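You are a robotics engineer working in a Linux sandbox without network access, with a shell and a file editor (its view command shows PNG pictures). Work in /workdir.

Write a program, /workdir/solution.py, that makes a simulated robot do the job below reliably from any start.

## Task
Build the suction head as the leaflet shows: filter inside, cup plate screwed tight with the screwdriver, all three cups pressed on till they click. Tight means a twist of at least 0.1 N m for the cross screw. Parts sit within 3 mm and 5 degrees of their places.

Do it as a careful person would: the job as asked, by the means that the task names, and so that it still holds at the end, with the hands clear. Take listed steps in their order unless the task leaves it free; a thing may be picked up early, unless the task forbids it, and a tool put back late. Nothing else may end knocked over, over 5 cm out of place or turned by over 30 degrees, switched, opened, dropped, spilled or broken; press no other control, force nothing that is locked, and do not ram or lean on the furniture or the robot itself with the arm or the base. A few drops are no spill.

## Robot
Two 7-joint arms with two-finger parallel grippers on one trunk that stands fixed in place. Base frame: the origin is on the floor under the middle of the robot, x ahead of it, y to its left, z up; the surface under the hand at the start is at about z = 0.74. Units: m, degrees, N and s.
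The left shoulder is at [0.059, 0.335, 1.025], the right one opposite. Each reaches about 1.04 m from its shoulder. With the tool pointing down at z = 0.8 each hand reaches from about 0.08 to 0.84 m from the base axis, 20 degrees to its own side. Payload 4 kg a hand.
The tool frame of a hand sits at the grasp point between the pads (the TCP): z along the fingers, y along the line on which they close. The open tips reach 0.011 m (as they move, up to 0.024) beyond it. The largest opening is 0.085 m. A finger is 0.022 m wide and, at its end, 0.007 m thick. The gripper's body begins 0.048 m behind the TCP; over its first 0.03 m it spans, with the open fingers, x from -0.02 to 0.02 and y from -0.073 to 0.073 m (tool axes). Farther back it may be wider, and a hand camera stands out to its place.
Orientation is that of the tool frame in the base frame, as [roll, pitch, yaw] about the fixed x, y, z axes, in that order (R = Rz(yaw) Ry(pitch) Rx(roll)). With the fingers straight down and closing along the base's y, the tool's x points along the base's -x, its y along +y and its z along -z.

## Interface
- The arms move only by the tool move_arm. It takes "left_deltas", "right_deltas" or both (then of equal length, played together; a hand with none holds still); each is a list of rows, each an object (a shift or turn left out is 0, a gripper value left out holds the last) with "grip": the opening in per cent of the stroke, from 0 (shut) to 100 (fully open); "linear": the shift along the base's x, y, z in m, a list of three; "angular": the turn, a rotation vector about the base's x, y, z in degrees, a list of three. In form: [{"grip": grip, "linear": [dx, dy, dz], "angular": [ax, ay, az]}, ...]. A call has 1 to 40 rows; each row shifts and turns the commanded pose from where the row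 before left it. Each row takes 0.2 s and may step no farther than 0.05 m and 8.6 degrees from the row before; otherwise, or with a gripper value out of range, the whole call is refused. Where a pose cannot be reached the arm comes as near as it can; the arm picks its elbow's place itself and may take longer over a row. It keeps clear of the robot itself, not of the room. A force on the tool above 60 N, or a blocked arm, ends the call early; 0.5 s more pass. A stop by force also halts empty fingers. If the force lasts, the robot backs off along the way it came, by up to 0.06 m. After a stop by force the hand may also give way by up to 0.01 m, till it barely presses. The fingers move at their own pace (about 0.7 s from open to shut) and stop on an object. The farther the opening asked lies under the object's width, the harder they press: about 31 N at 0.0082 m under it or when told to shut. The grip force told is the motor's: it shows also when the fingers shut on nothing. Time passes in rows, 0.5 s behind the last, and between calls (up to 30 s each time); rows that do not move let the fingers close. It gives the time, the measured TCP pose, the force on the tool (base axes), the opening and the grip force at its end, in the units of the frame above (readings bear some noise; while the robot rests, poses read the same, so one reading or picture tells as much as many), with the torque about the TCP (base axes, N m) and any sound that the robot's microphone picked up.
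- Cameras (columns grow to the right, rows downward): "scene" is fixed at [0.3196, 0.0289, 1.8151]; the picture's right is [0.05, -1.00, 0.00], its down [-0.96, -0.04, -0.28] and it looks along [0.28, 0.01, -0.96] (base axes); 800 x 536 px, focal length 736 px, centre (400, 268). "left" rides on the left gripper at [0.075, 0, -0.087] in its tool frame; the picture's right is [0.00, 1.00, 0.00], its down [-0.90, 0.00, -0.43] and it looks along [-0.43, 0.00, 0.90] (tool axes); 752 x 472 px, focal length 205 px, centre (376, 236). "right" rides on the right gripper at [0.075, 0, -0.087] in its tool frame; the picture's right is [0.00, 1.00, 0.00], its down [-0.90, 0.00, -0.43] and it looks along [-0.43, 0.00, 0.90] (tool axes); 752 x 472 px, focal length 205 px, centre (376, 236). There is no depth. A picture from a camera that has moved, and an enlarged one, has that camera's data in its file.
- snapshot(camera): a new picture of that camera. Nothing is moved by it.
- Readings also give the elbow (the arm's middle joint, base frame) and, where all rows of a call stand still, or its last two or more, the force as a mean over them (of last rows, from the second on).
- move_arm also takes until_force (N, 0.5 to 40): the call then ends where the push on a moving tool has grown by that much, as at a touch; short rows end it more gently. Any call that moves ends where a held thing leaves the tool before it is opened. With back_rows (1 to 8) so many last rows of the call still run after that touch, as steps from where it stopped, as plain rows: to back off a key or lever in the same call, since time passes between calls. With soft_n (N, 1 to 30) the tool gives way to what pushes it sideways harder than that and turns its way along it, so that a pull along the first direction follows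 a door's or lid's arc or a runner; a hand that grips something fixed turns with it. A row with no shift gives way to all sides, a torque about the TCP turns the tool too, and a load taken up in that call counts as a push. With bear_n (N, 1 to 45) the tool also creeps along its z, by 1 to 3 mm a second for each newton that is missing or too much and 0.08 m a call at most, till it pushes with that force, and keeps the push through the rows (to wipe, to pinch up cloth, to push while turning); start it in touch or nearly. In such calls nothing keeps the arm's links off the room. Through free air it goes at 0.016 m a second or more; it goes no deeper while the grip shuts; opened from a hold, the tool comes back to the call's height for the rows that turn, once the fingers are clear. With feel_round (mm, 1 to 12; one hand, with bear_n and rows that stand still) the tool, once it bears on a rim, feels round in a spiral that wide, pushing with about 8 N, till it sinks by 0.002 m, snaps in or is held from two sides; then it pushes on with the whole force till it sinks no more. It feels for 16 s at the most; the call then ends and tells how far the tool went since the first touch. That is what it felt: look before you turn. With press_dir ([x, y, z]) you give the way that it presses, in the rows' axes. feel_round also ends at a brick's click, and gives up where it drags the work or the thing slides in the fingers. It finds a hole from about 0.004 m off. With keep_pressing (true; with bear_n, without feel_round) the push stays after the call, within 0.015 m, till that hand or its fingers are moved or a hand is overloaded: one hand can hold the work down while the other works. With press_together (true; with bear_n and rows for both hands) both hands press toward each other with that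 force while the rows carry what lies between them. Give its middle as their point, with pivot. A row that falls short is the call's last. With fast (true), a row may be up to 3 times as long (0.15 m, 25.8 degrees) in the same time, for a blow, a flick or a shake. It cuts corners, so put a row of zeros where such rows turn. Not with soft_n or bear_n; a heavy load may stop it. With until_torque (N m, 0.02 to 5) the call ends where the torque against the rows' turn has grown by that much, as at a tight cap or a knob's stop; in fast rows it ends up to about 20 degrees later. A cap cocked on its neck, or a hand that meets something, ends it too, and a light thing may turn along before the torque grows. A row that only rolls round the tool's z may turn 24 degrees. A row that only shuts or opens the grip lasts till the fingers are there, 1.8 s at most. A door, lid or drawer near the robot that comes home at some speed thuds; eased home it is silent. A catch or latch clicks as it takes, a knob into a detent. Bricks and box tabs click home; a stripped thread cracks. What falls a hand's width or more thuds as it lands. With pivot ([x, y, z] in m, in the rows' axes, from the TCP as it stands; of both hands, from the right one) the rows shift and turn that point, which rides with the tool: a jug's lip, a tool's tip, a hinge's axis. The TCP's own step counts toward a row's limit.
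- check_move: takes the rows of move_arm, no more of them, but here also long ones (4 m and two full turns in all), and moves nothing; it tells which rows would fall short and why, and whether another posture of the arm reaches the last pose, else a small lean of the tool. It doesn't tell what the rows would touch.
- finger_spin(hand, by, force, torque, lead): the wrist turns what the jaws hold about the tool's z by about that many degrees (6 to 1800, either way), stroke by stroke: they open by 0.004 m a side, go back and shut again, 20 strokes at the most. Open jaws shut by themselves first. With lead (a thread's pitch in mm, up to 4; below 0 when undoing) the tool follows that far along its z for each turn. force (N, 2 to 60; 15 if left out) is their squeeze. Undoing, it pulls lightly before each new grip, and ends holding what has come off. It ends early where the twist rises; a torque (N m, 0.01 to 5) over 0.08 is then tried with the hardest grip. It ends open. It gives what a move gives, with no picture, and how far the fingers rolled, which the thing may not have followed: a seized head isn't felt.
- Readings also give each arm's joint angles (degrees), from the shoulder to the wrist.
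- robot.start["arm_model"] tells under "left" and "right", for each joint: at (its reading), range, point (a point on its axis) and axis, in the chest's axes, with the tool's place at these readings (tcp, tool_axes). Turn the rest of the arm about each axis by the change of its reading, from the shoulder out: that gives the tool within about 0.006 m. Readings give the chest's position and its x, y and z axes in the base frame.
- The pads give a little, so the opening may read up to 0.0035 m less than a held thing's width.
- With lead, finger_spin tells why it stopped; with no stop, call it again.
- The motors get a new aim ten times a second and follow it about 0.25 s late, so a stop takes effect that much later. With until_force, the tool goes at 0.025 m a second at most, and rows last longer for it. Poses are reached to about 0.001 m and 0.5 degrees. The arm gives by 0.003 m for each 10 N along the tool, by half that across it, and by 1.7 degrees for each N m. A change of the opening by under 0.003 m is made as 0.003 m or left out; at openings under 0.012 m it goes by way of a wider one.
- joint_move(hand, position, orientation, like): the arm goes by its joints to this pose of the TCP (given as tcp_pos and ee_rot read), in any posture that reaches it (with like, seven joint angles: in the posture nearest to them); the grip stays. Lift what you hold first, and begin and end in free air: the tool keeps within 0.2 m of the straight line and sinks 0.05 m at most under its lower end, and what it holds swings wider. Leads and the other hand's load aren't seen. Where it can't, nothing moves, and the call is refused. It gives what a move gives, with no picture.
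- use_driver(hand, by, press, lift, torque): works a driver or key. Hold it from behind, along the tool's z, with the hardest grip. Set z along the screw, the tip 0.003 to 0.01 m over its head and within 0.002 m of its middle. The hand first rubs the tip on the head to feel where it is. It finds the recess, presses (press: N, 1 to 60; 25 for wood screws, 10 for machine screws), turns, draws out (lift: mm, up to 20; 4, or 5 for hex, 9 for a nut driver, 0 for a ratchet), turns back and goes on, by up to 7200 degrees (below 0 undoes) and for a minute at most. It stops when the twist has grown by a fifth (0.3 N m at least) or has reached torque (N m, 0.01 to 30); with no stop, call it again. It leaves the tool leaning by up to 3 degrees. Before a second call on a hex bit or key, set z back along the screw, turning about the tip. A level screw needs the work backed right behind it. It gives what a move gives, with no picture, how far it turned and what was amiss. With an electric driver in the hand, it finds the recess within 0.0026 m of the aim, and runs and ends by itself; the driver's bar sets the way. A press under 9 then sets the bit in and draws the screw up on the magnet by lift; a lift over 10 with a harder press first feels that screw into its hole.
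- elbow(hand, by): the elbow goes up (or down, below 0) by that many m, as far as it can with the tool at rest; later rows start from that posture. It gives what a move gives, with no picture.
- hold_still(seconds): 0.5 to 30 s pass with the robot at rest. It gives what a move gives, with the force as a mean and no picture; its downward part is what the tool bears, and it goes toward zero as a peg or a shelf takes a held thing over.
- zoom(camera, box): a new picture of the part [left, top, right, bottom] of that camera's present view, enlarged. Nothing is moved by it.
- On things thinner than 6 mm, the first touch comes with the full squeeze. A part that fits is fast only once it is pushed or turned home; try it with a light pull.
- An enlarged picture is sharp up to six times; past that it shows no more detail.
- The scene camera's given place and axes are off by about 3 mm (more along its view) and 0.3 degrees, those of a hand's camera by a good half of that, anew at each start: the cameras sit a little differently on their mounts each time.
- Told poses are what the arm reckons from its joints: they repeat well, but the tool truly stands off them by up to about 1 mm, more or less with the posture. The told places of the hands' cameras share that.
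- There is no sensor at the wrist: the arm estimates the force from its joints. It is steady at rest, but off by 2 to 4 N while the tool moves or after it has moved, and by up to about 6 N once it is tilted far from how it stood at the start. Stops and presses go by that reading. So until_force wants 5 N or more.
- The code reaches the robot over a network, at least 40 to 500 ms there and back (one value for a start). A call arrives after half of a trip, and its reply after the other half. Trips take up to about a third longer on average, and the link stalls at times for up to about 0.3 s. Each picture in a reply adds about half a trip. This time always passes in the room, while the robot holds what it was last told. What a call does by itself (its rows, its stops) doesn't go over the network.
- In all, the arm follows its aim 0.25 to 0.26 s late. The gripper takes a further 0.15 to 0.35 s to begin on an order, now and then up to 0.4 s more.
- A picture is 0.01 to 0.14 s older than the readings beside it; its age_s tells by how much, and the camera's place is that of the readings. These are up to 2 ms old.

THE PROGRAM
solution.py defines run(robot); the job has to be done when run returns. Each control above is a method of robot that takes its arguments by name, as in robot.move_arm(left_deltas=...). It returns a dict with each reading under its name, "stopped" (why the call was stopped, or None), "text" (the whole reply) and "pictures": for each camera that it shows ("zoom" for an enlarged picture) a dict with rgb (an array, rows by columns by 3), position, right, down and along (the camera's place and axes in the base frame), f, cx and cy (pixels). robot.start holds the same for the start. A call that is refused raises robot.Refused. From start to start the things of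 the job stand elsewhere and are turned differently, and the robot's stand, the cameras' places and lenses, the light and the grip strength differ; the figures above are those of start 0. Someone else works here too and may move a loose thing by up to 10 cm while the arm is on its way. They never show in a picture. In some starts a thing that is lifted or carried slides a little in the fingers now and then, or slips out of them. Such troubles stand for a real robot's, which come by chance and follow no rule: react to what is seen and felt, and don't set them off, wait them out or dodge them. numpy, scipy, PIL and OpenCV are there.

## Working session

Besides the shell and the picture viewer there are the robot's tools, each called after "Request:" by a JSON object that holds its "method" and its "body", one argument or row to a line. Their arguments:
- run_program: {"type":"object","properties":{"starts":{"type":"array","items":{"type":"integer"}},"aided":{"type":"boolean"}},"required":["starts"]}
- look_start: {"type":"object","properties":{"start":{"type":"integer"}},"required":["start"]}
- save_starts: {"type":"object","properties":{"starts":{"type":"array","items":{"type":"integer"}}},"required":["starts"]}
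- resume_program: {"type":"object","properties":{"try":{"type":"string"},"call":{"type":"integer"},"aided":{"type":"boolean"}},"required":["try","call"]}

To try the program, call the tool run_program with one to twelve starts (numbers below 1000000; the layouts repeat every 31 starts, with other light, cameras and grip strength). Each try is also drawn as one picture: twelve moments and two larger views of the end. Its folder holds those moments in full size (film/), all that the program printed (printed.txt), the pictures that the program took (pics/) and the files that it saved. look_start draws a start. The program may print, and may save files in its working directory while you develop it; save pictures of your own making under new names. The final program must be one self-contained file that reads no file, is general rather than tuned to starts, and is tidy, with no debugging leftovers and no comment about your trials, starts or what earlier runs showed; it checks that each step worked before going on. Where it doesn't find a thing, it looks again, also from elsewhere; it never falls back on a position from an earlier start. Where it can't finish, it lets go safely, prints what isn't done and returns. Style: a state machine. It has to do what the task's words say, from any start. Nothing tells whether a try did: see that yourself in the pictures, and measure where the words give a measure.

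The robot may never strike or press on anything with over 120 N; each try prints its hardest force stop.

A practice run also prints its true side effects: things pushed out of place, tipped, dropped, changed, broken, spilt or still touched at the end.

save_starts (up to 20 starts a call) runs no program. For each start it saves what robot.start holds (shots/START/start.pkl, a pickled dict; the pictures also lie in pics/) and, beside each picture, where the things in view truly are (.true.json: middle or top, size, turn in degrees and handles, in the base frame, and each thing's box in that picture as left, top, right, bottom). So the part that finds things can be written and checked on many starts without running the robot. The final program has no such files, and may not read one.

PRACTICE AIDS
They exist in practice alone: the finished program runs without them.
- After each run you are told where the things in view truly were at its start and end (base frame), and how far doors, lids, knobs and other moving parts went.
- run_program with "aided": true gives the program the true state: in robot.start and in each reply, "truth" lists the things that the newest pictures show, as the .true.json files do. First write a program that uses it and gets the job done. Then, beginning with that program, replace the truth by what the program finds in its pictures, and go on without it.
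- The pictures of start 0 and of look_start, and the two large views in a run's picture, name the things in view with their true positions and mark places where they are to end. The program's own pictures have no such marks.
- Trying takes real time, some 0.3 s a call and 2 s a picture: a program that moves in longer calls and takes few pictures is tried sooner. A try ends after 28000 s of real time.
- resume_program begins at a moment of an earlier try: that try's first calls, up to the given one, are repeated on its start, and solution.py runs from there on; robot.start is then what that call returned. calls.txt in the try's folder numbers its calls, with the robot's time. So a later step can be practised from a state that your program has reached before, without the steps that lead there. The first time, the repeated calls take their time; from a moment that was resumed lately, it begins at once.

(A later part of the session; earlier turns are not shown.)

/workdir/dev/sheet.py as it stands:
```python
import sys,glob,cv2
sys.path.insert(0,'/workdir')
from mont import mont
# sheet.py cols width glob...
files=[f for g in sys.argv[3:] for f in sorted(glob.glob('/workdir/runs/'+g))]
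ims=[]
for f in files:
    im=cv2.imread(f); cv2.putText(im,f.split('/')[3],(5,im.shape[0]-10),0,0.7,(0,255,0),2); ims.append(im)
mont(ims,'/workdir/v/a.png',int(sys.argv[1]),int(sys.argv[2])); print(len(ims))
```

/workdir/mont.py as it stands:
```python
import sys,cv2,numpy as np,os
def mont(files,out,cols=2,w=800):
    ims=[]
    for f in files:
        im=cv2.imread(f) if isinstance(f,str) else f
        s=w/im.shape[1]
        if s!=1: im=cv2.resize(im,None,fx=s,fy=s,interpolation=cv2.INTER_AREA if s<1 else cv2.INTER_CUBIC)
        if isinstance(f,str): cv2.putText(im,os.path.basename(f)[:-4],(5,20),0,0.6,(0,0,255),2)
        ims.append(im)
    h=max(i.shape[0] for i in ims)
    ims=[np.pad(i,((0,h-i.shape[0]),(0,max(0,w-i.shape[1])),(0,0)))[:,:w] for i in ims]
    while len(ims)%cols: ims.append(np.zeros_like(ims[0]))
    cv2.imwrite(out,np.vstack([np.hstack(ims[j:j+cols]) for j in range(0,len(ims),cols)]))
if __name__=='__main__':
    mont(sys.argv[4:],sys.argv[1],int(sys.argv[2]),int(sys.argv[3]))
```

```bash
cd /workdir; awk -F'[][ ]' '$2>=640 && $2<=760' runs/069_start58/log.txt | cut -c1-200 | grep -v "twist\|touch" | head -50; awk '$1>=655 && $1<=682' runs/069_start58/moves.txt | cut -c1-230; ls runs/069_start58/dbg | grep jpg | sed -n 60,130p | tr '\n' ' '
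```

```text
[646 1252s]   fit in <lambda> q0.70 moved [-0.5  0.6 -0. ] [-0.1  0.1  6. ] to [0.5998 0.1917 0.8548]
[646 1252s]   bit [  4.2  -0.6 155.4] q None lean 0 [20.9, 35.3, 13.7, 64.1, -8.9, 80.7, -112.5]
[663 1306s]   fit in <lambda> q0.74 moved [ 0.3 -0.5  0. ] [-0.1  0.2  7.7] to [0.6001 0.1902 0.8548]
[663 1306s]   bit [  3.7  -0.4 155.3] q None lean 0 [20.9, 35.0, 13.8, 64.6, -9.2, 80.2, -112.6]
[668 1324s]    stop: stopped in row 30 (left hand): the torque grew by the amount asked; the commanded pose is now the measured one
[669 1325s]    stop: stopped in row 3 (left hand): the torque grew by the amount asked; the commanded pose is now the measured one
[671 1329s] STATE return_driver
[673 1334s]    stop: stopped in row 22 (left hand): the held thing left the tool; the commanded pose is now the measured one
[673 1334s] !! return_driver: the screwdriver slipped out of the left hand
[680 1345s] !! LANDED []
[680 1345s] STATE return_driver
[729 1434s]   see(hand) screwdriver q0.23 at [0.6099 0.1407 0.7628] tilt 87 | off [ 72.9  61.7 -30.2] tilt 74 yaw -105.0
[742 1460s]   see(hand) screwdriver q0.18 at [0.7233 0.1756 0.7548] tilt 87 | off [186.3  96.6 -38.2] tilt 74 yaw -105.0
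[758 1485s]   !! lean screwdriver q0.23 at [0.6591 0.1699 0.741 ] tilt 155 | off [122.1  90.9 -52. ] tilt 74 yaw -105.0 cpu 14
[758 1485s] !! return_driver: no screwdriver is to be seen
655 move_arm left 4 {} [] [0.5988, 0.1542, 1.0087] [-180.0, 1.6, -165.1] F [0.5, 0.9, -1.3] w 0.0289 31.9 [-1.8, 43.1, -45.8, 61.0, 30.7, 85.5, 127.9] 
658 move_arm left 40 {} [] [0.5989, 0.1823, 1.0174] [178.8, 0.0, 42.8] F [-0.1, 1.3, -2.1] w 0.0289 31.7 [14.7, 35.1, -0.3, 62.7, -0.4, 81.3, -57.7] 
659 move_arm left 13 {} [] [0.5997, 0.1905, 1.012] [179.6, 1.5, 104.5] F [-0.2, 1.2, -0.9] w 0.0289 31.7 [20.8, 35.0, 13.8, 64.3, -9.2, 80.6, -112.6] 
660 move_arm left 28 {'until_force': 5} [] [0.5995, 0.1904, 1.0004] [179.6, 1.5, 104.5] F [0.2, 1.4, 0.1] w 0.0289 31.4 [20.9, 35.3, 13.8, 66.0, -9.3, 78.6, -112.4] stopped in row 19 (left hand): the force on the tool changed by a
661 move_arm left 3 {} [] [0.5993, 0.1905, 1.0105] [179.6, 1.5, 104.5] F [1.7, 1.9, -3.1] w 0.0289 32.3 [20.9, 35.0, 13.9, 64.6, -9.2, 80.2, -112.6] 
664 move_arm left 10 {} [] [0.5994, 0.1541, 0.9929] [-179.8, 1.1, 104.6] F [-0.8, 1.0, 0.6] w 0.0289 32.5 [24.1, 37.5, 13.7, 63.3, -9.5, 79.7, -116.1] 
666 move_arm left 3 {} [] [0.6, 0.1537, 0.9921] [-179.8, 1.1, 104.6] F [-0.5, 1.0, 0.9] w 0.0289 31.6 [24.2, 37.6, 13.7, 63.3, -9.5, 79.6, -116.2] 
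667 move_arm left 19 {'until_force': 5} [] [0.6001, 0.1538, 0.9793] [-179.8, 1.1, 104.6] F [-0.3, 0.9, 5.0] w 0.0289 31.3 [24.2, 38.1, 13.6, 64.8, -9.6, 77.7, -116.0] 
668 move_arm left 30 {'bear_n': 10, 'press_dir': [-2.853693176514834e-16, 7.438948584539854e-16, -0.9999999999999999], 'until_torque': 0.4} [] [0.5997, 0.1545, 0.9794] [-179.9, 1.5, 16.2] F [-0.7, -0.4, -1.0] w 0.0289 32.1 [14.6, 
669 move_arm left 12 {'bear_n': 10, 'press_dir': [-2.853693176514834e-16, 7.438948584539854e-16, -0.9999999999999999], 'until_torque': 0.4} [] [0.5995, 0.1545, 0.9794] [-179.9, 1.5, 15.0] F [-0.5, 0.0, -1.6] w 0.0289 31.6 [14.5, 3
670 move_arm left 8 {} [] [0.6002, 0.1544, 1.0096] [-179.9, 1.5, 14.9] F [-0.4, 0.1, -2.7] w 0.0289 32.1 [14.6, 38.8, -6.2, 57.6, 3.1, 85.0, -34.7] 
673 move_arm left 30 {} [] [0.5033, 0.0988, 0.9152] [156.3, 4.3, 5.9] F [1.7, 1.0, -1.2] w 0.0 25.4 [-1.0, 32.5, -21.2, 96.2, -16.4, 48.8, -13.0] stopped in row 22 (left hand): the held thing left the tool; the comma
674 move_arm left 9 {} [] [0.5031, 0.0986, 0.965] [156.3, 4.4, 6.0] F [0.2, -0.4, -1.1] w 0.0 26.2 [-1.0, 28.5, -20.9, 91.9, -16.4, 56.6, -15.5] 
678 move_arm left 20 {} [] [0.2803, 0.5501, 0.9499] [-179.9, -0.2, -90.1] F [-1.3, -0.7, -1.2] w 0.0 26.1 [-59.6, 8.4, -16.0, 117.4, 2.5, 54.7, 132.4] 
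679 move_arm left 11 {} [] [0.1137, 0.6789, 0.9508] [-179.9, -0.2, -49.9] F [0.3, 0.4, -1.2] w 0.0 26.3 [-82.4, 12.7, -0.9, 111.1, 0.0, 56.3, 131.5] 
682 move_arm left 8 {} [] [0.2807, 0.5496, 0.9497] [179.5, 0.4, -89.9] F [-1.6, 1.0, -0.9] w 0.0 26.0 [-60.0, 8.5, -17.5, 117.4, 3.9, 54.7, 130.3] 
060_find_head.jpg 061_<lambda>.jpg 062_bit.jpg 063_<lambda>.jpg 064_bit.jpg 065_<lambda>.jpg 066_bit.jpg 067_<lambda>.jpg 068_bit.jpg 069_<lambda>.jpg 070_<lambda>.jpg 071_<lambda>.jpg 072_<lambda>.jpg 073_<lambda>.jpg 074_bit.jpg 075_<lambda>.jpg 076_bit.jpg 077_<lambda>.jpg 078_bit.jpg 079_<lambda>.jpg 080_bit.jpg 081_<lambda>.jpg 082_bit.jpg 083_find_head.jpg 084_<lambda>.jpg 085_bit.jpg 086_<lambda>.jpg 087_bit.jpg 088_<lambda>.jpg 089_bit.jpg 090_<lambda>.jpg 091_bit.jpg 092_<lambda>.jpg 093_bit.jpg 094_<lambda>.jpg 095_bit.jpg 096_<lambda>.jpg 097_bit.jpg 098_<lambda>.jpg 099_bit.jpg 100_<lambda>.jpg 101_bit.jpg 102_hand_screwdriver.jpg 103_hand_screwdriver.jpg 104_lean_screwdriver.jpg 105_lean_screwdriver.jpg 106_lean_screwdriver.jpg 107_hand_screwdriver.jpg 108_lean_screwdriver.jpg 109_lean_screwdriver.jpg 110_lean_screwdriver.jpg 111_hand_screwdriver.jpg 112_lean_screwdriver.jpg 113_lean_screwdriver.jpg 114_lean_screwdriver.jpg 115_hand_screwdriver.jpg 116_hand_screwdriver.jpg 117_lean_screwdriver.jpg 118_lean_screwdriver.jpg 119_lean_screwdriver.jpg 120_scene_screwdriver.jpg 121_lean_screwdriver.jpg 122_lean_screwdriver.jpg 123_lean_screwdriver.jpg 124_hand_screwdriver.jpg 125_hand_screwdriver.jpg 126_lean_screwdriver.jpg 127_lean_screwdriver.jpg 128_lean_screwdriver.jpg 129_hand_screwdriver.jpg 130_lean_screwdriver.jpg 
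```

View /workdir/runs/069_start58/film.png

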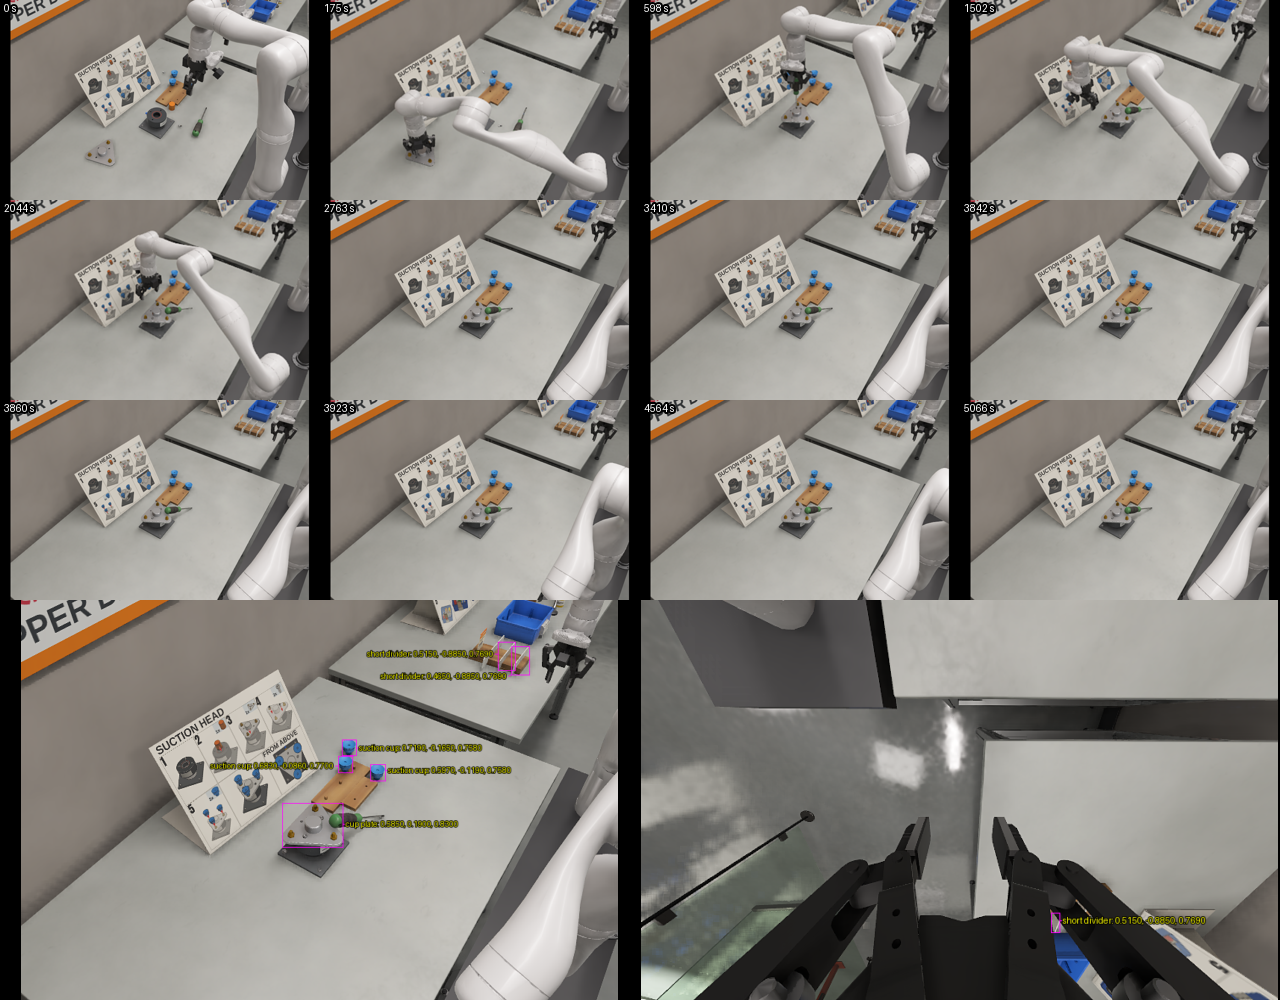

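```bash
cd /workdir; python3 dev/sheet.py 4 470 '069_start58/dbg/10[2-7]*.jpg' '069_start58/dbg/12[0-3]*.jpg'; grep -n -E "see\(|lean s|grasp|!! ret" runs/069_start58/log.txt | awk -F'[][ ]' '$2>=680' | cut -c1-190 | sed -n '1,200p' | grep -n -B4 -A8 "q0.76\|q0.69" | head -60; ls runs/069_start58/pics | sort -n | awk -F_ '$1>670 && $1<800' | grep png | tr '\n' ' '
```

```text
10
43-240:[1756 3520s]   see(hand) screwdriver q0.18 at [0.7235 0.1753 0.7548] tilt 87 | off [185.5  96.3 -38.2] tilt 74 yaw -104.0
44-241:[1772 3547s]   !! lean screwdriver q0.25 at [0.6887 0.1687 0.8155] tilt 79 | off [150.7  89.7  22.5] tilt 74 yaw -104.0 cpu 14
45-242:[1772 3547s] !! return_driver: no screwdriver is to be seen
46-244:[1827 3669s]   see(hand) screwdriver q0.24 at [0.6104 0.1403 0.7628] tilt 87 | off [ 72.4  61.3 -30.2] tilt 74 yaw -104.0
47:245:[1836 3682s]   !! lean screwdriver q0.76 at [0.5494 0.0793 0.7927] tilt 96 | off [11.4  0.3 -0.3] tilt 74 yaw -104.0 cpu 5
48-246:[1846 3708s]   see(hand) screwdriver q0.16 at [0.5488 0.0734 0.7828] tilt 87 | off [ 10.8  -5.6 -10.2] tilt 74 yaw -104.0
49-247:[1846 3708s] !! return_driver: the screwdriver is not where it was
50-249:[1901 3812s]   see(hand) screwdriver q0.23 at [0.6107 0.1404 0.7628] tilt 87 | off [ 71.7  62.4 -30.2] tilt 74 yaw -104.0
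51:250:[1910 3826s]   !! lean screwdriver q0.69 at [0.5645 0.08   0.7957] tilt 31 | off [25.5  2.   2.7] tilt 74 yaw -104.0 cpu 5
52-251:[1917 3842s] !! return_driver: there is no way to take the screwdriver
53-253:[1919 3842s]   see(scene) screwdriver q0.09 at [0.5355 0.2109 0.8378] tilt 87
54-254:[1933 3881s]   !! lean screwdriver q0.35 at [0.5615 0.1598 0.8441] tilt 164 | off [22.5 81.8 51.1] tilt 74 yaw -104.0 cpu 13
55-255:[1940 3906s] !! return_driver: there is no way to take the screwdriver
56-257:[1996 4032s]   see(hand) screwdriver q0.19 at [0.7227 0.1751 0.7548] tilt 87 | off [183.7  97.1 -38.2] tilt 74 yaw -104.0
57-258:[2012 4058s]   !! lean screwdriver q0.24 at [0.6589 0.1698 0.7411] tilt 155 | off [119.9  91.8 -51.9] tilt 74 yaw -104.0 cpu 13
58-259:[2012 4058s] !! return_driver: no screwdriver is to be seen
59-261:[2074 4191s]   see(hand) screwdriver q0.22 at [0.6114 0.2078 0.7628] tilt 87 | off [ 72.4 129.8 -30.2] tilt 74 yaw -104.0
684_zoom.png 702_zoom.png 719_zoom.png 737_scene.png 738_scene.png 743_left.png 750_right.png 757_left.png 764_right.png 771_left.png 779_right.png 786_left.png 787_zoom.png 792_zoom.png 799_right.png 
```

View /workdir/v/a.png

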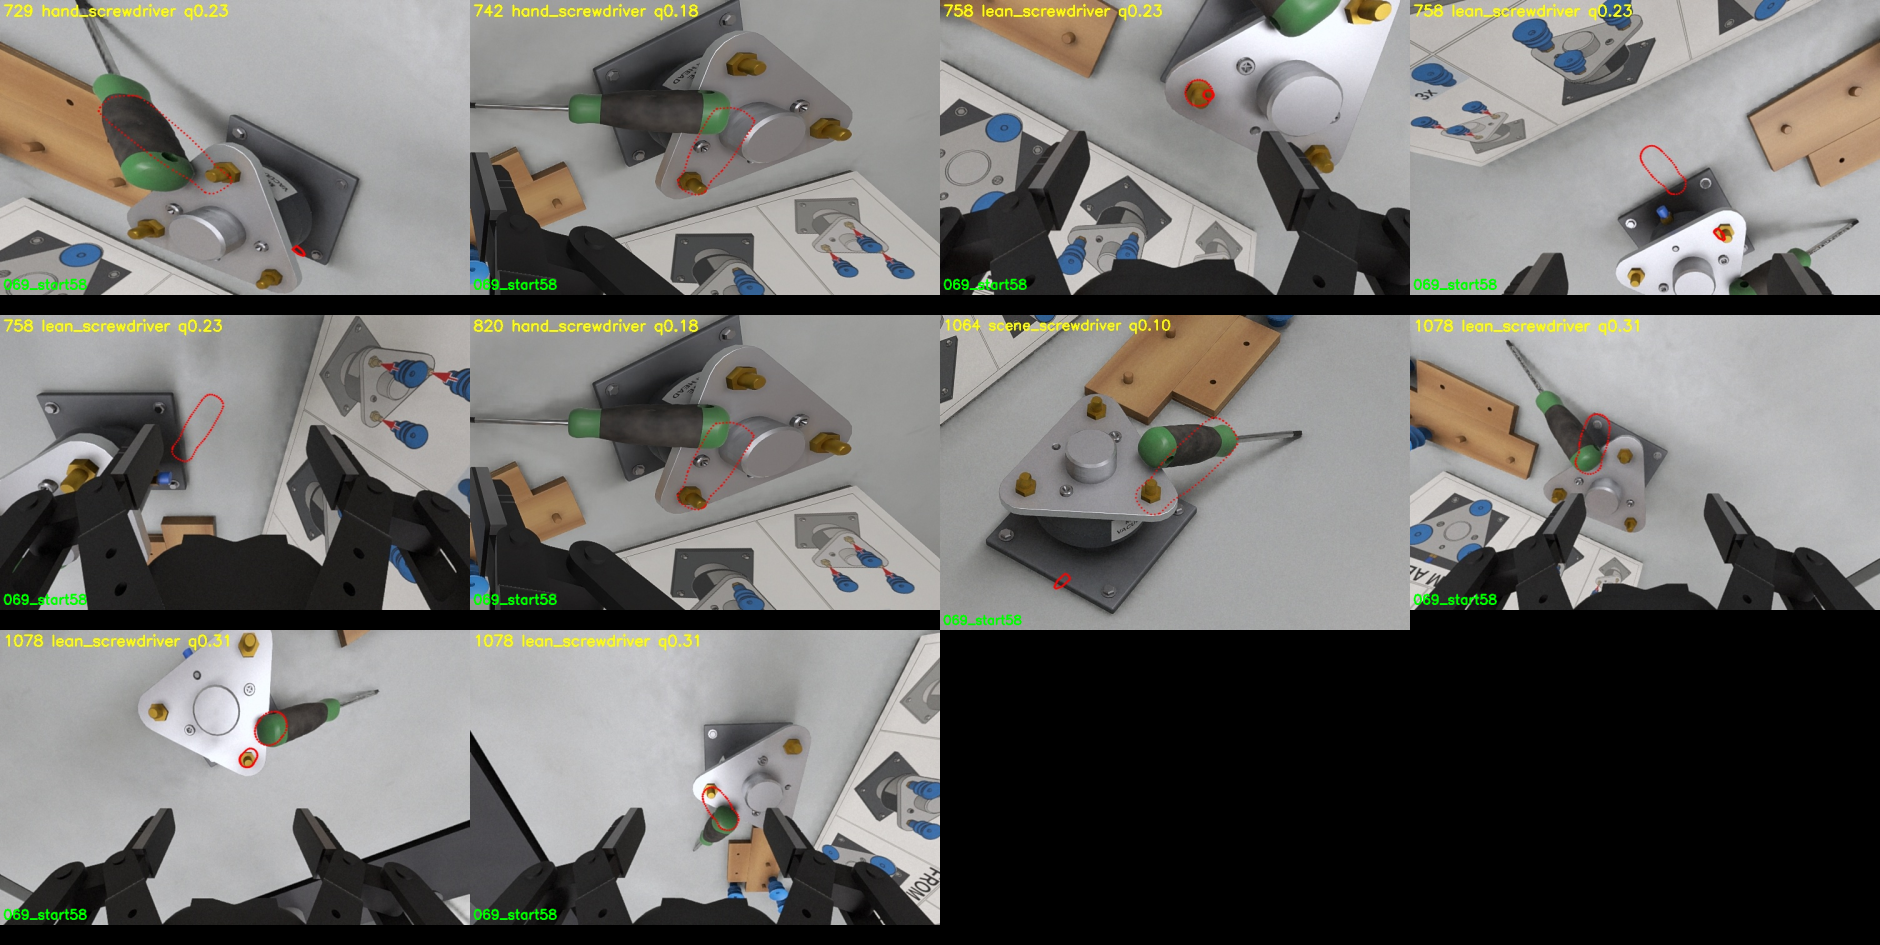

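```bash
cd /workdir; cp -r src src_069; wc -l src/*; cat src/40_bench.py
```

```text
   152 src/10_geometry.py
   144 src/15_models.py
   232 src/20_vision.py
   282 src/30_arm.py
   339 src/40_bench.py
   261 src/50_planner.py
   494 src/60_hands.py
   213 src/70_job.py
  2117 total


# -------------------------------------------------------------------- the bench

class Relief:
    """Maps of what stands on the table, and of the roofs under which a hand may creep."""
    CORNER, CELL, SHAPE = np.array([0.05, -0.7]), 0.001, (1100, 1500)
    MARGINS, SKY = (0.001, 0.003, 0.006, 0.012), 2.0

    def __init__(self, standing, roofs):
        ground = [(solid, solid[:, 2].max() - TABLE) for solid in standing]
        self.layers = {"ground": ground, "top": ground + [(solid, solid[:, 2].max() - TABLE) for solid in roofs],
                       "roof": [(solid, self.SKY - solid[:, 2].min()) for solid in roofs]}
        self.maps = {}

    def cells(self, points):
        return ((points[..., :2] - self.CORNER) / self.CELL).round().astype(np.int32)

    def most(self, layer, points, margin):
        """The greatest value of a layer within the margin round each point."""
        if (layer, margin) not in self.maps:
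            image = np.zeros(self.SHAPE, np.float32)
            for solid, value in sorted(self.layers[layer], key=lambda entry: entry[1]):
                cv2.fillConvexPoly(image, cv2.convexHull(self.cells(solid)[:, ::-1].copy()), float(max(0, value)))
            self.maps[layer, margin] = cv2.dilate(image, disc(margin / self.CELL))
        cells = np.clip(self.cells(points), 0, np.array(self.SHAPE) - 1)
        return self.maps[layer, margin][cells[..., 0], cells[..., 1]]

    def height(self, points, margin):
        return TABLE + self.most("top", points, margin)

    def free(self, points, margin, creeping):
        """Which of the points keep this margin from all that stands on the table."""
        z = points[..., 2] + 1e-4
        free = z >= self.height(points, margin)
        if creeping:
            ground, roof = TABLE + self.most("ground", points, margin), self.SKY - self.most("roof", points, margin)
            free |= (z >= ground) & (z < roof - margin)
        return free

    def roofed(self, points, margin):
        """Those of the points that lie lower than the housing's top and within the margin of a roof."""
        low = points[points[:, 2] < TABLE + HOUSING_TOP - margin]
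        return low[self.most("roof", low, margin) > 0]

    def lift(self, points, clearance):
        """How far the points have to rise to clear all that stands near them."""
        return float((self.height(points, self.MARGINS[-1]) + clearance - points[:, 2]).max())

    def share(self, thing, eye):
        """The share of a thing that can be seen from the eye."""
        points = np.vstack(thing.solids)[::5]
        rays = points + np.arange(0.006, 0.15, 0.002)[:, None, None] * unit(eye - points)
        return float(np.mean(self.free(rays, self.MARGINS[0], True).all(axis=0)))

    def room(self, points, creeping=False):
        """The widest of the margins that all the points keep."""
        kept = itertools.takewhile(lambda margin: self.free(points, margin, creeping).all(), self.MARGINS)
        return max(kept, default=0.0)


def best_place(view, tint, marks, gaps, z, xs, ys, yaws):
    """The level pose at which the marks show this tint and the gaps do not, and how well."""
    image, best = np.clip(view.tint(tint), 0, 0.8), (pose(), -1.0)
    grid = np.stack([*np.meshgrid(xs, ys), np.full((len(ys), len(xs)), z)], axis=-1)

    def mean_at(points):
        pixels = [view.project(grid + p).astype(np.float32) for p in points]
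        return np.mean([cv2.remap(image, uv[..., 0], uv[..., 1], cv2.INTER_LINEAR) for uv in pixels], axis=0)

    for yaw in yaws:
        match = mean_at(marks @ turn(Z, yaw).T) - mean_at(gaps @ turn(Z, yaw).T)
        if match.max() > best[1]:
            best = pose(grid[np.unravel_index(match.argmax(), match.shape)], turn(Z, yaw)), float(match.max())
    return best


def likely_poses(views, tint, marks, around, reach, doubt, face_up):
    """Of many random poses near a point, those at which the marks show this tint most in all the pictures."""
    R = Rotation.random(int(8e7 * reach ** 2), 0).as_matrix()
    R = R[R[:, 2, 2] > 0] if face_up else R
    places = around + np.random.default_rng(0).uniform(-reach, reach, (len(R), 3))
    points, votes = marks @ R.transpose(0, 2, 1) + places[:, None], 0
    for view in views:
        image, scale = np.clip(view.tint(tint), 0, 1), view.scale(around)
        image = smooth(image, 0.6 * doubt * scale) - smooth(image, 2.5 * doubt * scale)
        pixels = np.clip(view.project(points), 0, view.size - 1).astype(int)
        votes = votes + image[pixels[..., 1], pixels[..., 0]].mean(axis=1)
    return [pose(places[i], R[i]) for i in np.argsort(-votes)[:200]]


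def onto_roughness(screw, view, reach):
    """The screw, slid level to where it covers the most roughness; that amount is its quality."""
    scale, inside = view.scale(screw.middle), view.cover(screw.solids).astype(np.uint8)
    if not inside.any():
        return Thing(SCREW, screw.pose, 0.0)
    (u, v, width, height), r = cv2.boundingRect(inside), int(reach * scale)
    image = np.pad(view.shade("rough"), r)[v:v + height + 2 * r, u:u + width + 2 * r] - np.float32(0.45)
    sums = cv2.matchTemplate(image, np.float32(inside[v:v + height, u:u + width]), cv2.TM_CCORR)
    _, most, _, pixel = cv2.minMaxLoc(sums)
    there = view.at_height(view.project(screw.middle) + pixel - r, screw.middle[2])
    return Thing(SCREW, shifted(screw.pose, there - screw.middle), most / (6e-5 * scale ** 2))


def contrast(screw, view, bare):
    """How much rougher a screw's pixels are than those round them; it counts less in front of known things."""
    image, scale, inside = view.shade("rough"), view.scale(screw.middle), view.cover(screw.solids)
    if not inside.any():
        return 0.0
    around = grown(inside, 0.006 * scale) & ~grown(inside, 0.0015 * scale)
    return float(image[inside].mean() - image[around].mean()) * min(1.0, 0.5 + bare[inside].mean())


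def ranked(things, before):
    """Fitted things, the best first; in doubt a thing lies or stands as it was seen before."""
    return sorted(things, key=lambda t: -t.quality - (0.08 if before and abs(before.axis[2] - t.axis[2]) < 0.5 else 0))


def find_housing(view):
    """The pose of the housing's top, known by its red seal and its holes."""
    T, match = best_place(view, "red", ring(0.0222, 0, n=16), np.vstack([ring(r, 0, n=8) for r in (0.015, 0.029)]),
                          TABLE + HOUSING_TOP, np.arange(0.35, 0.8, 0.0015), np.arange(-0.35, 0.45, 0.0015), [0])
    if match < 0.15:
        raise Setback("the housing is not to be seen")
    return fit([view], [("red", SEAL), ("dark", TAPPED_HOLES)], T, (0.002, 0.002, 0), (0, 0, 2), rounds=5)[0]


def find_leaflet(view):
    T, match = best_place(view, "blue", LEAFLET_PRINT, LEAFLET_PRINT + 0.025 * Y, TABLE,
                          np.arange(0.7, 1.1, 0.004), np.arange(-0.4, 0.55, 0.004), np.arange(-24, 25, 3))
    if match < 0.3:
        raise Setback("the leaflet is not to be seen")
    return T


class Bench:
    """What is known of the work place: the fixtures, the head so far, and the loose things."""
    LEAST_QUALITY = {AIR_FILTER: 0.45, CUP_PLATE: 0.45, SCREW: 0.37, SUCTION_CUP: 0.45, DRIVER: 0.35}

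    def __init__(self, housing, leaflet):
        self.housing, self.leaflet = housing, leaflet
        self.mounted, self.loose, self.misses = [], [], []

    def all(self, kind):
        return [thing for thing in self.loose if thing.kind is kind]

    def built_in(self, kind):
        return [thing for thing in self.mounted if thing.kind is kind]

    def unseen(self, kind):
        return kind.count - len(self.built_in(kind)) - len(self.all(kind))

    def forget(self, thing):
        self.loose = [other for other in self.loose if other is not thing]

    def note(self, thing):
        """Lists a thing that fits its picture, in place of one at its spot or else of the one seen longest ago."""
        if thing.quality < self.LEAST_QUALITY[thing.kind]:
            return False
        for other in self.all(thing.kind):
            if apart(other.middle, thing.middle) < 0.6 * thing.kind.radius:
                self.forget(other)
        self.loose.append(thing)
        if self.unseen(thing.kind) < 0:
            self.forget(self.all(thing.kind)[0])
        return True

    def seats(self, kind):
        """The poses in which the parts of a kind belong; the screws as they stand before they are driven."""
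        places = {AIR_FILTER: [-FILTER_DEPTH * Z], CUP_PLATE: [0 * Z],
                  SCREW: SCREW_HOLES, SUCTION_CUP: NIPPLES + CUP_SEAT * Z}
        return [self.housing @ pose(place) for place in places[kind]]

    def free_seats(self, kind):
        return [seat for seat in self.seats(kind)
                if all(apart(origin(seat), thing.middle) > 0.02 for thing in self.built_in(kind))]

    def fixtures(self):
        return moved(self.housing, BASE_PLATE + BOLTS + POST + RACK + PEGS) + moved(self.leaflet, LEAFLET)

    def head(self):
        return moved(self.housing, HOUSING + INLET) + [s for thing in self.mounted for s in thing.solids]

    def relief(self, without=None, more_roofs=()):
        loose = [s for thing in self.loose if thing is not without for s in thing.solids]
        return Relief(self.fixtures() + loose, [*self.head(), *more_roofs])

    def tops(self, kind):
        """The solids on which a thing may rest: the low ones, and those of the head."""
        if not self.built_in(CUP_PLATE):
            head = HOUSING
        else:
            head = TRIANGLE + BOSS + [ring(0.002, LOOSE_CUP, c) for c in NIPPLES if kind is SUCTION_CUP]
        return moved(self.housing, BASE_PLATE + RACK), moved(self.housing, head)

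    def floors(self, kind, point):
        """The levels on which a thing may rest at this place."""
        def inside(solid):
            return cv2.pointPolygonTest(cv2.convexHull(solid[:, :2].astype(np.float32)), point[:2].tolist(), True)

        low, high = self.tops(kind)
        leeway = 0.002 if kind is SCREW else 0.006
        levels = {round(solid[:, 2].max(), 4) for solid in low + high if inside(solid) > -leeway}
        return levels if any(inside(solid) > leeway for solid in low) else levels | {TABLE}

    def footings(self, kind, view, point):
        """Where a thing may rest that seems to be at this point over the table."""
        height, pixel = point[2] - TABLE, view.project(point)
        levels = {round(solid[:, 2].max(), 4) for tops in self.tops(kind) for solid in tops} | {TABLE}
        feet = {level: view.at_height(pixel, level + height) - height * Z for level in sorted(levels)}
        return [foot for level, foot in feet.items() if level in self.floors(kind, foot)]

    def on_table(self, point):
        return np.all(np.abs(point - origin(self.housing))[:2] < TABLE_HALF)

    def bare(self, view):
        """The pixels that show the table, the low fixtures or the head's level tops, away from all else."""
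        low, high = self.tops(SCREW)
        details = RACK_HOLES + (PLATE_HOLES + PIN_HOLE if self.built_in(CUP_PLATE) else TAPPED_HOLES + SEAL + PIN)
        solids = self.fixtures() + self.head() + moved(raised(self.housing, 1e-4), details) \
            + [s for thing in self.loose if thing.kind is not SCREW for s in thing.solids]
        bare = np.ones(view.size[::-1], bool)
        for solid in sorted(solids, key=lambda s: s[:, 2].max()):
            bare[view.cover([solid])] = any(np.array_equal(solid, top) for top in low)
            if any(np.array_equal(solid, top) for top in high):
                bare[view.cover([solid[solid[:, 2] > solid[:, 2].max() - 1e-4]])] = True
        return ~grown(~bare | view.cover(view.hidden), 0.0025 * view.table_scale)

    def recognise(self, kind, view, guesses, doubt, before=None):
        """The resting thing that fits the picture best. A guess is a footing and a hint of the direction."""
        if kind is SCREW:
            return self.recognise_screw([view], [foot for foot, _ in guesses], before)
        poses = [before.pose] if before else []
        for foot, hint in guesses:
            if kind in (AIR_FILTER, SUCTION_CUP):
                poses += [kind.standing(foot)] + [kind.lying(foot, a) for a in range(0, 360, 45)]
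            if kind is SUCTION_CUP:
                poses.append(kind.upended(foot))
            if kind is CUP_PLATE:
                poses += [kind.standing(foot, hint + a) for a in (0, 120, 240)]
            if kind is DRIVER:
                poses.append(kind.lying(foot, hint))
        twist = 3 if kind in (CUP_PLATE, DRIVER) else 15
        rough = ranked([self.refit(Thing(kind, T), view, doubt, twist, 3, 64) for T in poses], before)
        best = ranked([self.refit(thing, view, doubt / 2, twist / 3) for thing in rough[:3]], before)[0]
        return best if view.share(np.vstack(best.solids)) > 0.6 else Thing(kind, best.pose, 0.0)

    def recognise_screw(self, views, feet, before=None):
        """The screw near one of the footings that fits the pictures best; from several sides it may be seen to lean."""
        def joined(screws):
            places = np.array([origin(screw.pose) for screw in screws])
            agreement = 0.04 * (len(screws) - 1) - 15 * np.linalg.norm(places.std(axis=0))
            quality = np.mean([screw.quality for screw in screws]) + agreement
            return Thing(SCREW, pose(places.mean(axis=0), screws[0].pose[:3, :3]), quality)

        def rated(screw, view, bare):
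            screw = self.refit(onto_roughness(screw, view, 0.002), view, 0.001, 7, 3, 100)
            leans = screw.lies and abs(angle(screw.axis, -Z) - 90 - SCREW.slope) > 1
            floats = all(abs(screw.floor - floor) > 0.002 for floor in self.floors(SCREW, screw.middle))
            shown = min(view.share(np.vstack(screw.solids)), head.share(screw, view.position), 0.5)
            quality = shown * (screw.quality + contrast(screw, view, bare))
            return Thing(SCREW, screw.pose, quality - (0.02 if leans else 0.08 * floats))

        head, poses = Relief([], self.head()), [before.pose] if before else []
        for foot in feet:
            poses += [SCREW.standing(foot), SCREW.upended(foot)] + [SCREW.lying(foot, a) for a in range(0, 360, 20)]
            if len(views) > 1:
                poses += [SCREW.leaning(foot, a, slope) for a in range(0, 360, 20) for slope in (-50, -25, 45)]
        rough = [joined([onto_roughness(Thing(SCREW, T), view, 0.009) for view in views]) for T in poses]
        likely, grounds = ranked(rough, before)[:6 * len(views)], [(view, self.bare(view)) for view in views]
        return ranked([joined([rated(screw, *ground) for ground in grounds]) for screw in likely], before)[0]

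    def recognise_leaning(self, level, views):
        """The thing, tilted any way, that fits pictures from several sides best; level is how it seemed to rest."""
        kind, to_middle = level.kind, pose(level.kind.length / 2 * Z)
        if kind is SCREW:
            floors = set().union(*(self.floors(kind, level.middle + offset) for offset in probing(0.007, 1)))
            return self.recognise_screw(views, [np.append(level.middle[:2], floor) for floor in floors])
        looks = [(name, moved(inverse(to_middle), solids)) for name, solids in kind.looks]
        name, solids = ("green", moved(inverse(to_middle), GREEN_ENDS)) if kind is DRIVER else looks[0]
        marks, doubt = np.array([solid.mean(axis=0) for solid in solids]), min(kind.radius / 4, 0.007)
        face_up = kind in (CUP_PLATE, AIR_FILTER)
        starts = likely_poses(views, name, marks, level.middle, min(kind.radius, 0.07), doubt, face_up)
        leeway = np.array([[doubt] * 3, [min(15, np.degrees(doubt / kind.radius) * 1.5)] * 3])
        rough = sorted((fit(views, looks, T, *leeway, rounds=2, tries=64) for T in starts), key=lambda r: -r[1])
        T, quality = max((fit(views, looks, T, *leeway / 2, rounds=5) for T, _ in rough[:8]), key=lambda r: r[1])
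        return self.settled(Thing(kind, T @ inverse(to_middle), quality))

    def settled(self, thing):
        """Heights are hard to measure: a thing that was fitted as nearly resting level does so."""
        kind, ends = thing.kind, np.outer([0, thing.kind.length], Z)
        degrees, distance = (14, 0.007) if kind is DRIVER else (3, 0.004)
        for floor in self.floors(kind, thing.middle):
            foot, yaw = np.append(thing.middle[:2], floor), bearing(thing.pose[:3, 0])
            for T in (kind.lying(foot, bearing(thing.axis)), kind.standing(foot, yaw), kind.upended(foot)):
                if angle(T[:3, 2], thing.axis) < degrees and np.abs(apply(T - thing.pose, ends)).max() < distance:
                    return Thing(kind, T, thing.quality)
        return thing

    def refit(self, thing, view, doubt, twist, rounds=4, tries=160):
        """Fits a thing that rests on a level surface anew."""
        kind, looks = thing.kind, thing.kind.looks
        if kind is not CUP_PLATE and not thing.lies:
            return Thing(kind, *fit([view], looks, thing.pose, (doubt, doubt, 0), rounds=rounds, tries=tries))
        to_middle = pose(kind.length / 2 * Z)
        looks = [(name, moved(inverse(to_middle), solids)) for name, solids in looks]
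        frame = axes(Z, X if thing.upright else thing.axis)
        T, quality = fit([view], looks, thing.pose @ to_middle, (doubt, doubt, 0),
                         (0, twist / 2 if kind is SUCTION_CUP else 0, twist), frame, rounds=rounds, tries=tries)
        return Thing(kind, T @ inverse(to_middle), quality)

    def coloured_spots(self, view, passed_over):
        """What may be a filter, plate, cup or screwdriver in a picture: its kind and guesses of its place."""
        known = [s for thing in self.built_in(SUCTION_CUP) + passed_over for s in thing.solids]
        free = ~grown(view.cover(known + view.hidden + moved(self.leaflet, LEAFLET)), 3)

        def spots(mask, height, least, most):
            return [p for p in view.spots(mask & free, TABLE + height, least, most) if self.on_table(p)][:6]

        rack = grown(view.cover(moved(self.housing, RACK + PEGS)), 5)
        warm = view.tint("orange") > np.where(rack, 0.72, 0.3)
        brass = spots((view.tint("brass") > 0.35) & ~rack, 0.015, 0.004, 0.013)
        green = spots(view.tint("green") > 0.4, 0.017, 0.005, 0.02)
        found = [(SUCTION_CUP, [(p, None)]) for p in spots(view.tint("blue") > 0.5, 0.028, 0.009, 0.03)]
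        found += [(AIR_FILTER, [(p, None)]) for p in spots(warm, 0.025, 0.011, 0.026)]
        found.append((CUP_PLATE, [((a + b) / 2 + 0.029 * np.cross(Z, unit(b - a)), bearing(b - a) - 90)
                                  for a, b in itertools.permutations(brass, 2) if 0.07 < apart(a, b) < 0.12]))
        found.append((DRIVER, [(a - 0.012 * unit(b - a), bearing(b - a))
                               for a, b in itertools.permutations(green, 2) if abs(apart(a, b) - 0.079) < 0.012]))
        found = [(kind, [(foot, hint) for point, hint in guesses for foot in self.footings(kind, view, point)])
                 for kind, guesses in found if len(self.built_in(kind)) < kind.count]
        return [(kind, guesses) for kind, guesses in found if guesses]

    def small_marks(self, view):
        """For each rough spot in an enlarged picture, the strongest first: the footings of a screw there."""
        marks = smooth(view.shade("rough") ** 20 * self.bare(view), 0.003 * view.table_scale)
        peaks = np.argwhere((marks == cv2.dilate(marks, disc(0.006 * view.table_scale))) & (marks > 0.03))
        points = [view.at_height((u, v), TABLE + 0.004) for v, u in sorted(peaks, key=lambda p: -marks[p[0], p[1]])]
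        return [feet for point in points if self.on_table(point) and (feet := self.footings(SCREW, view, point))]
```

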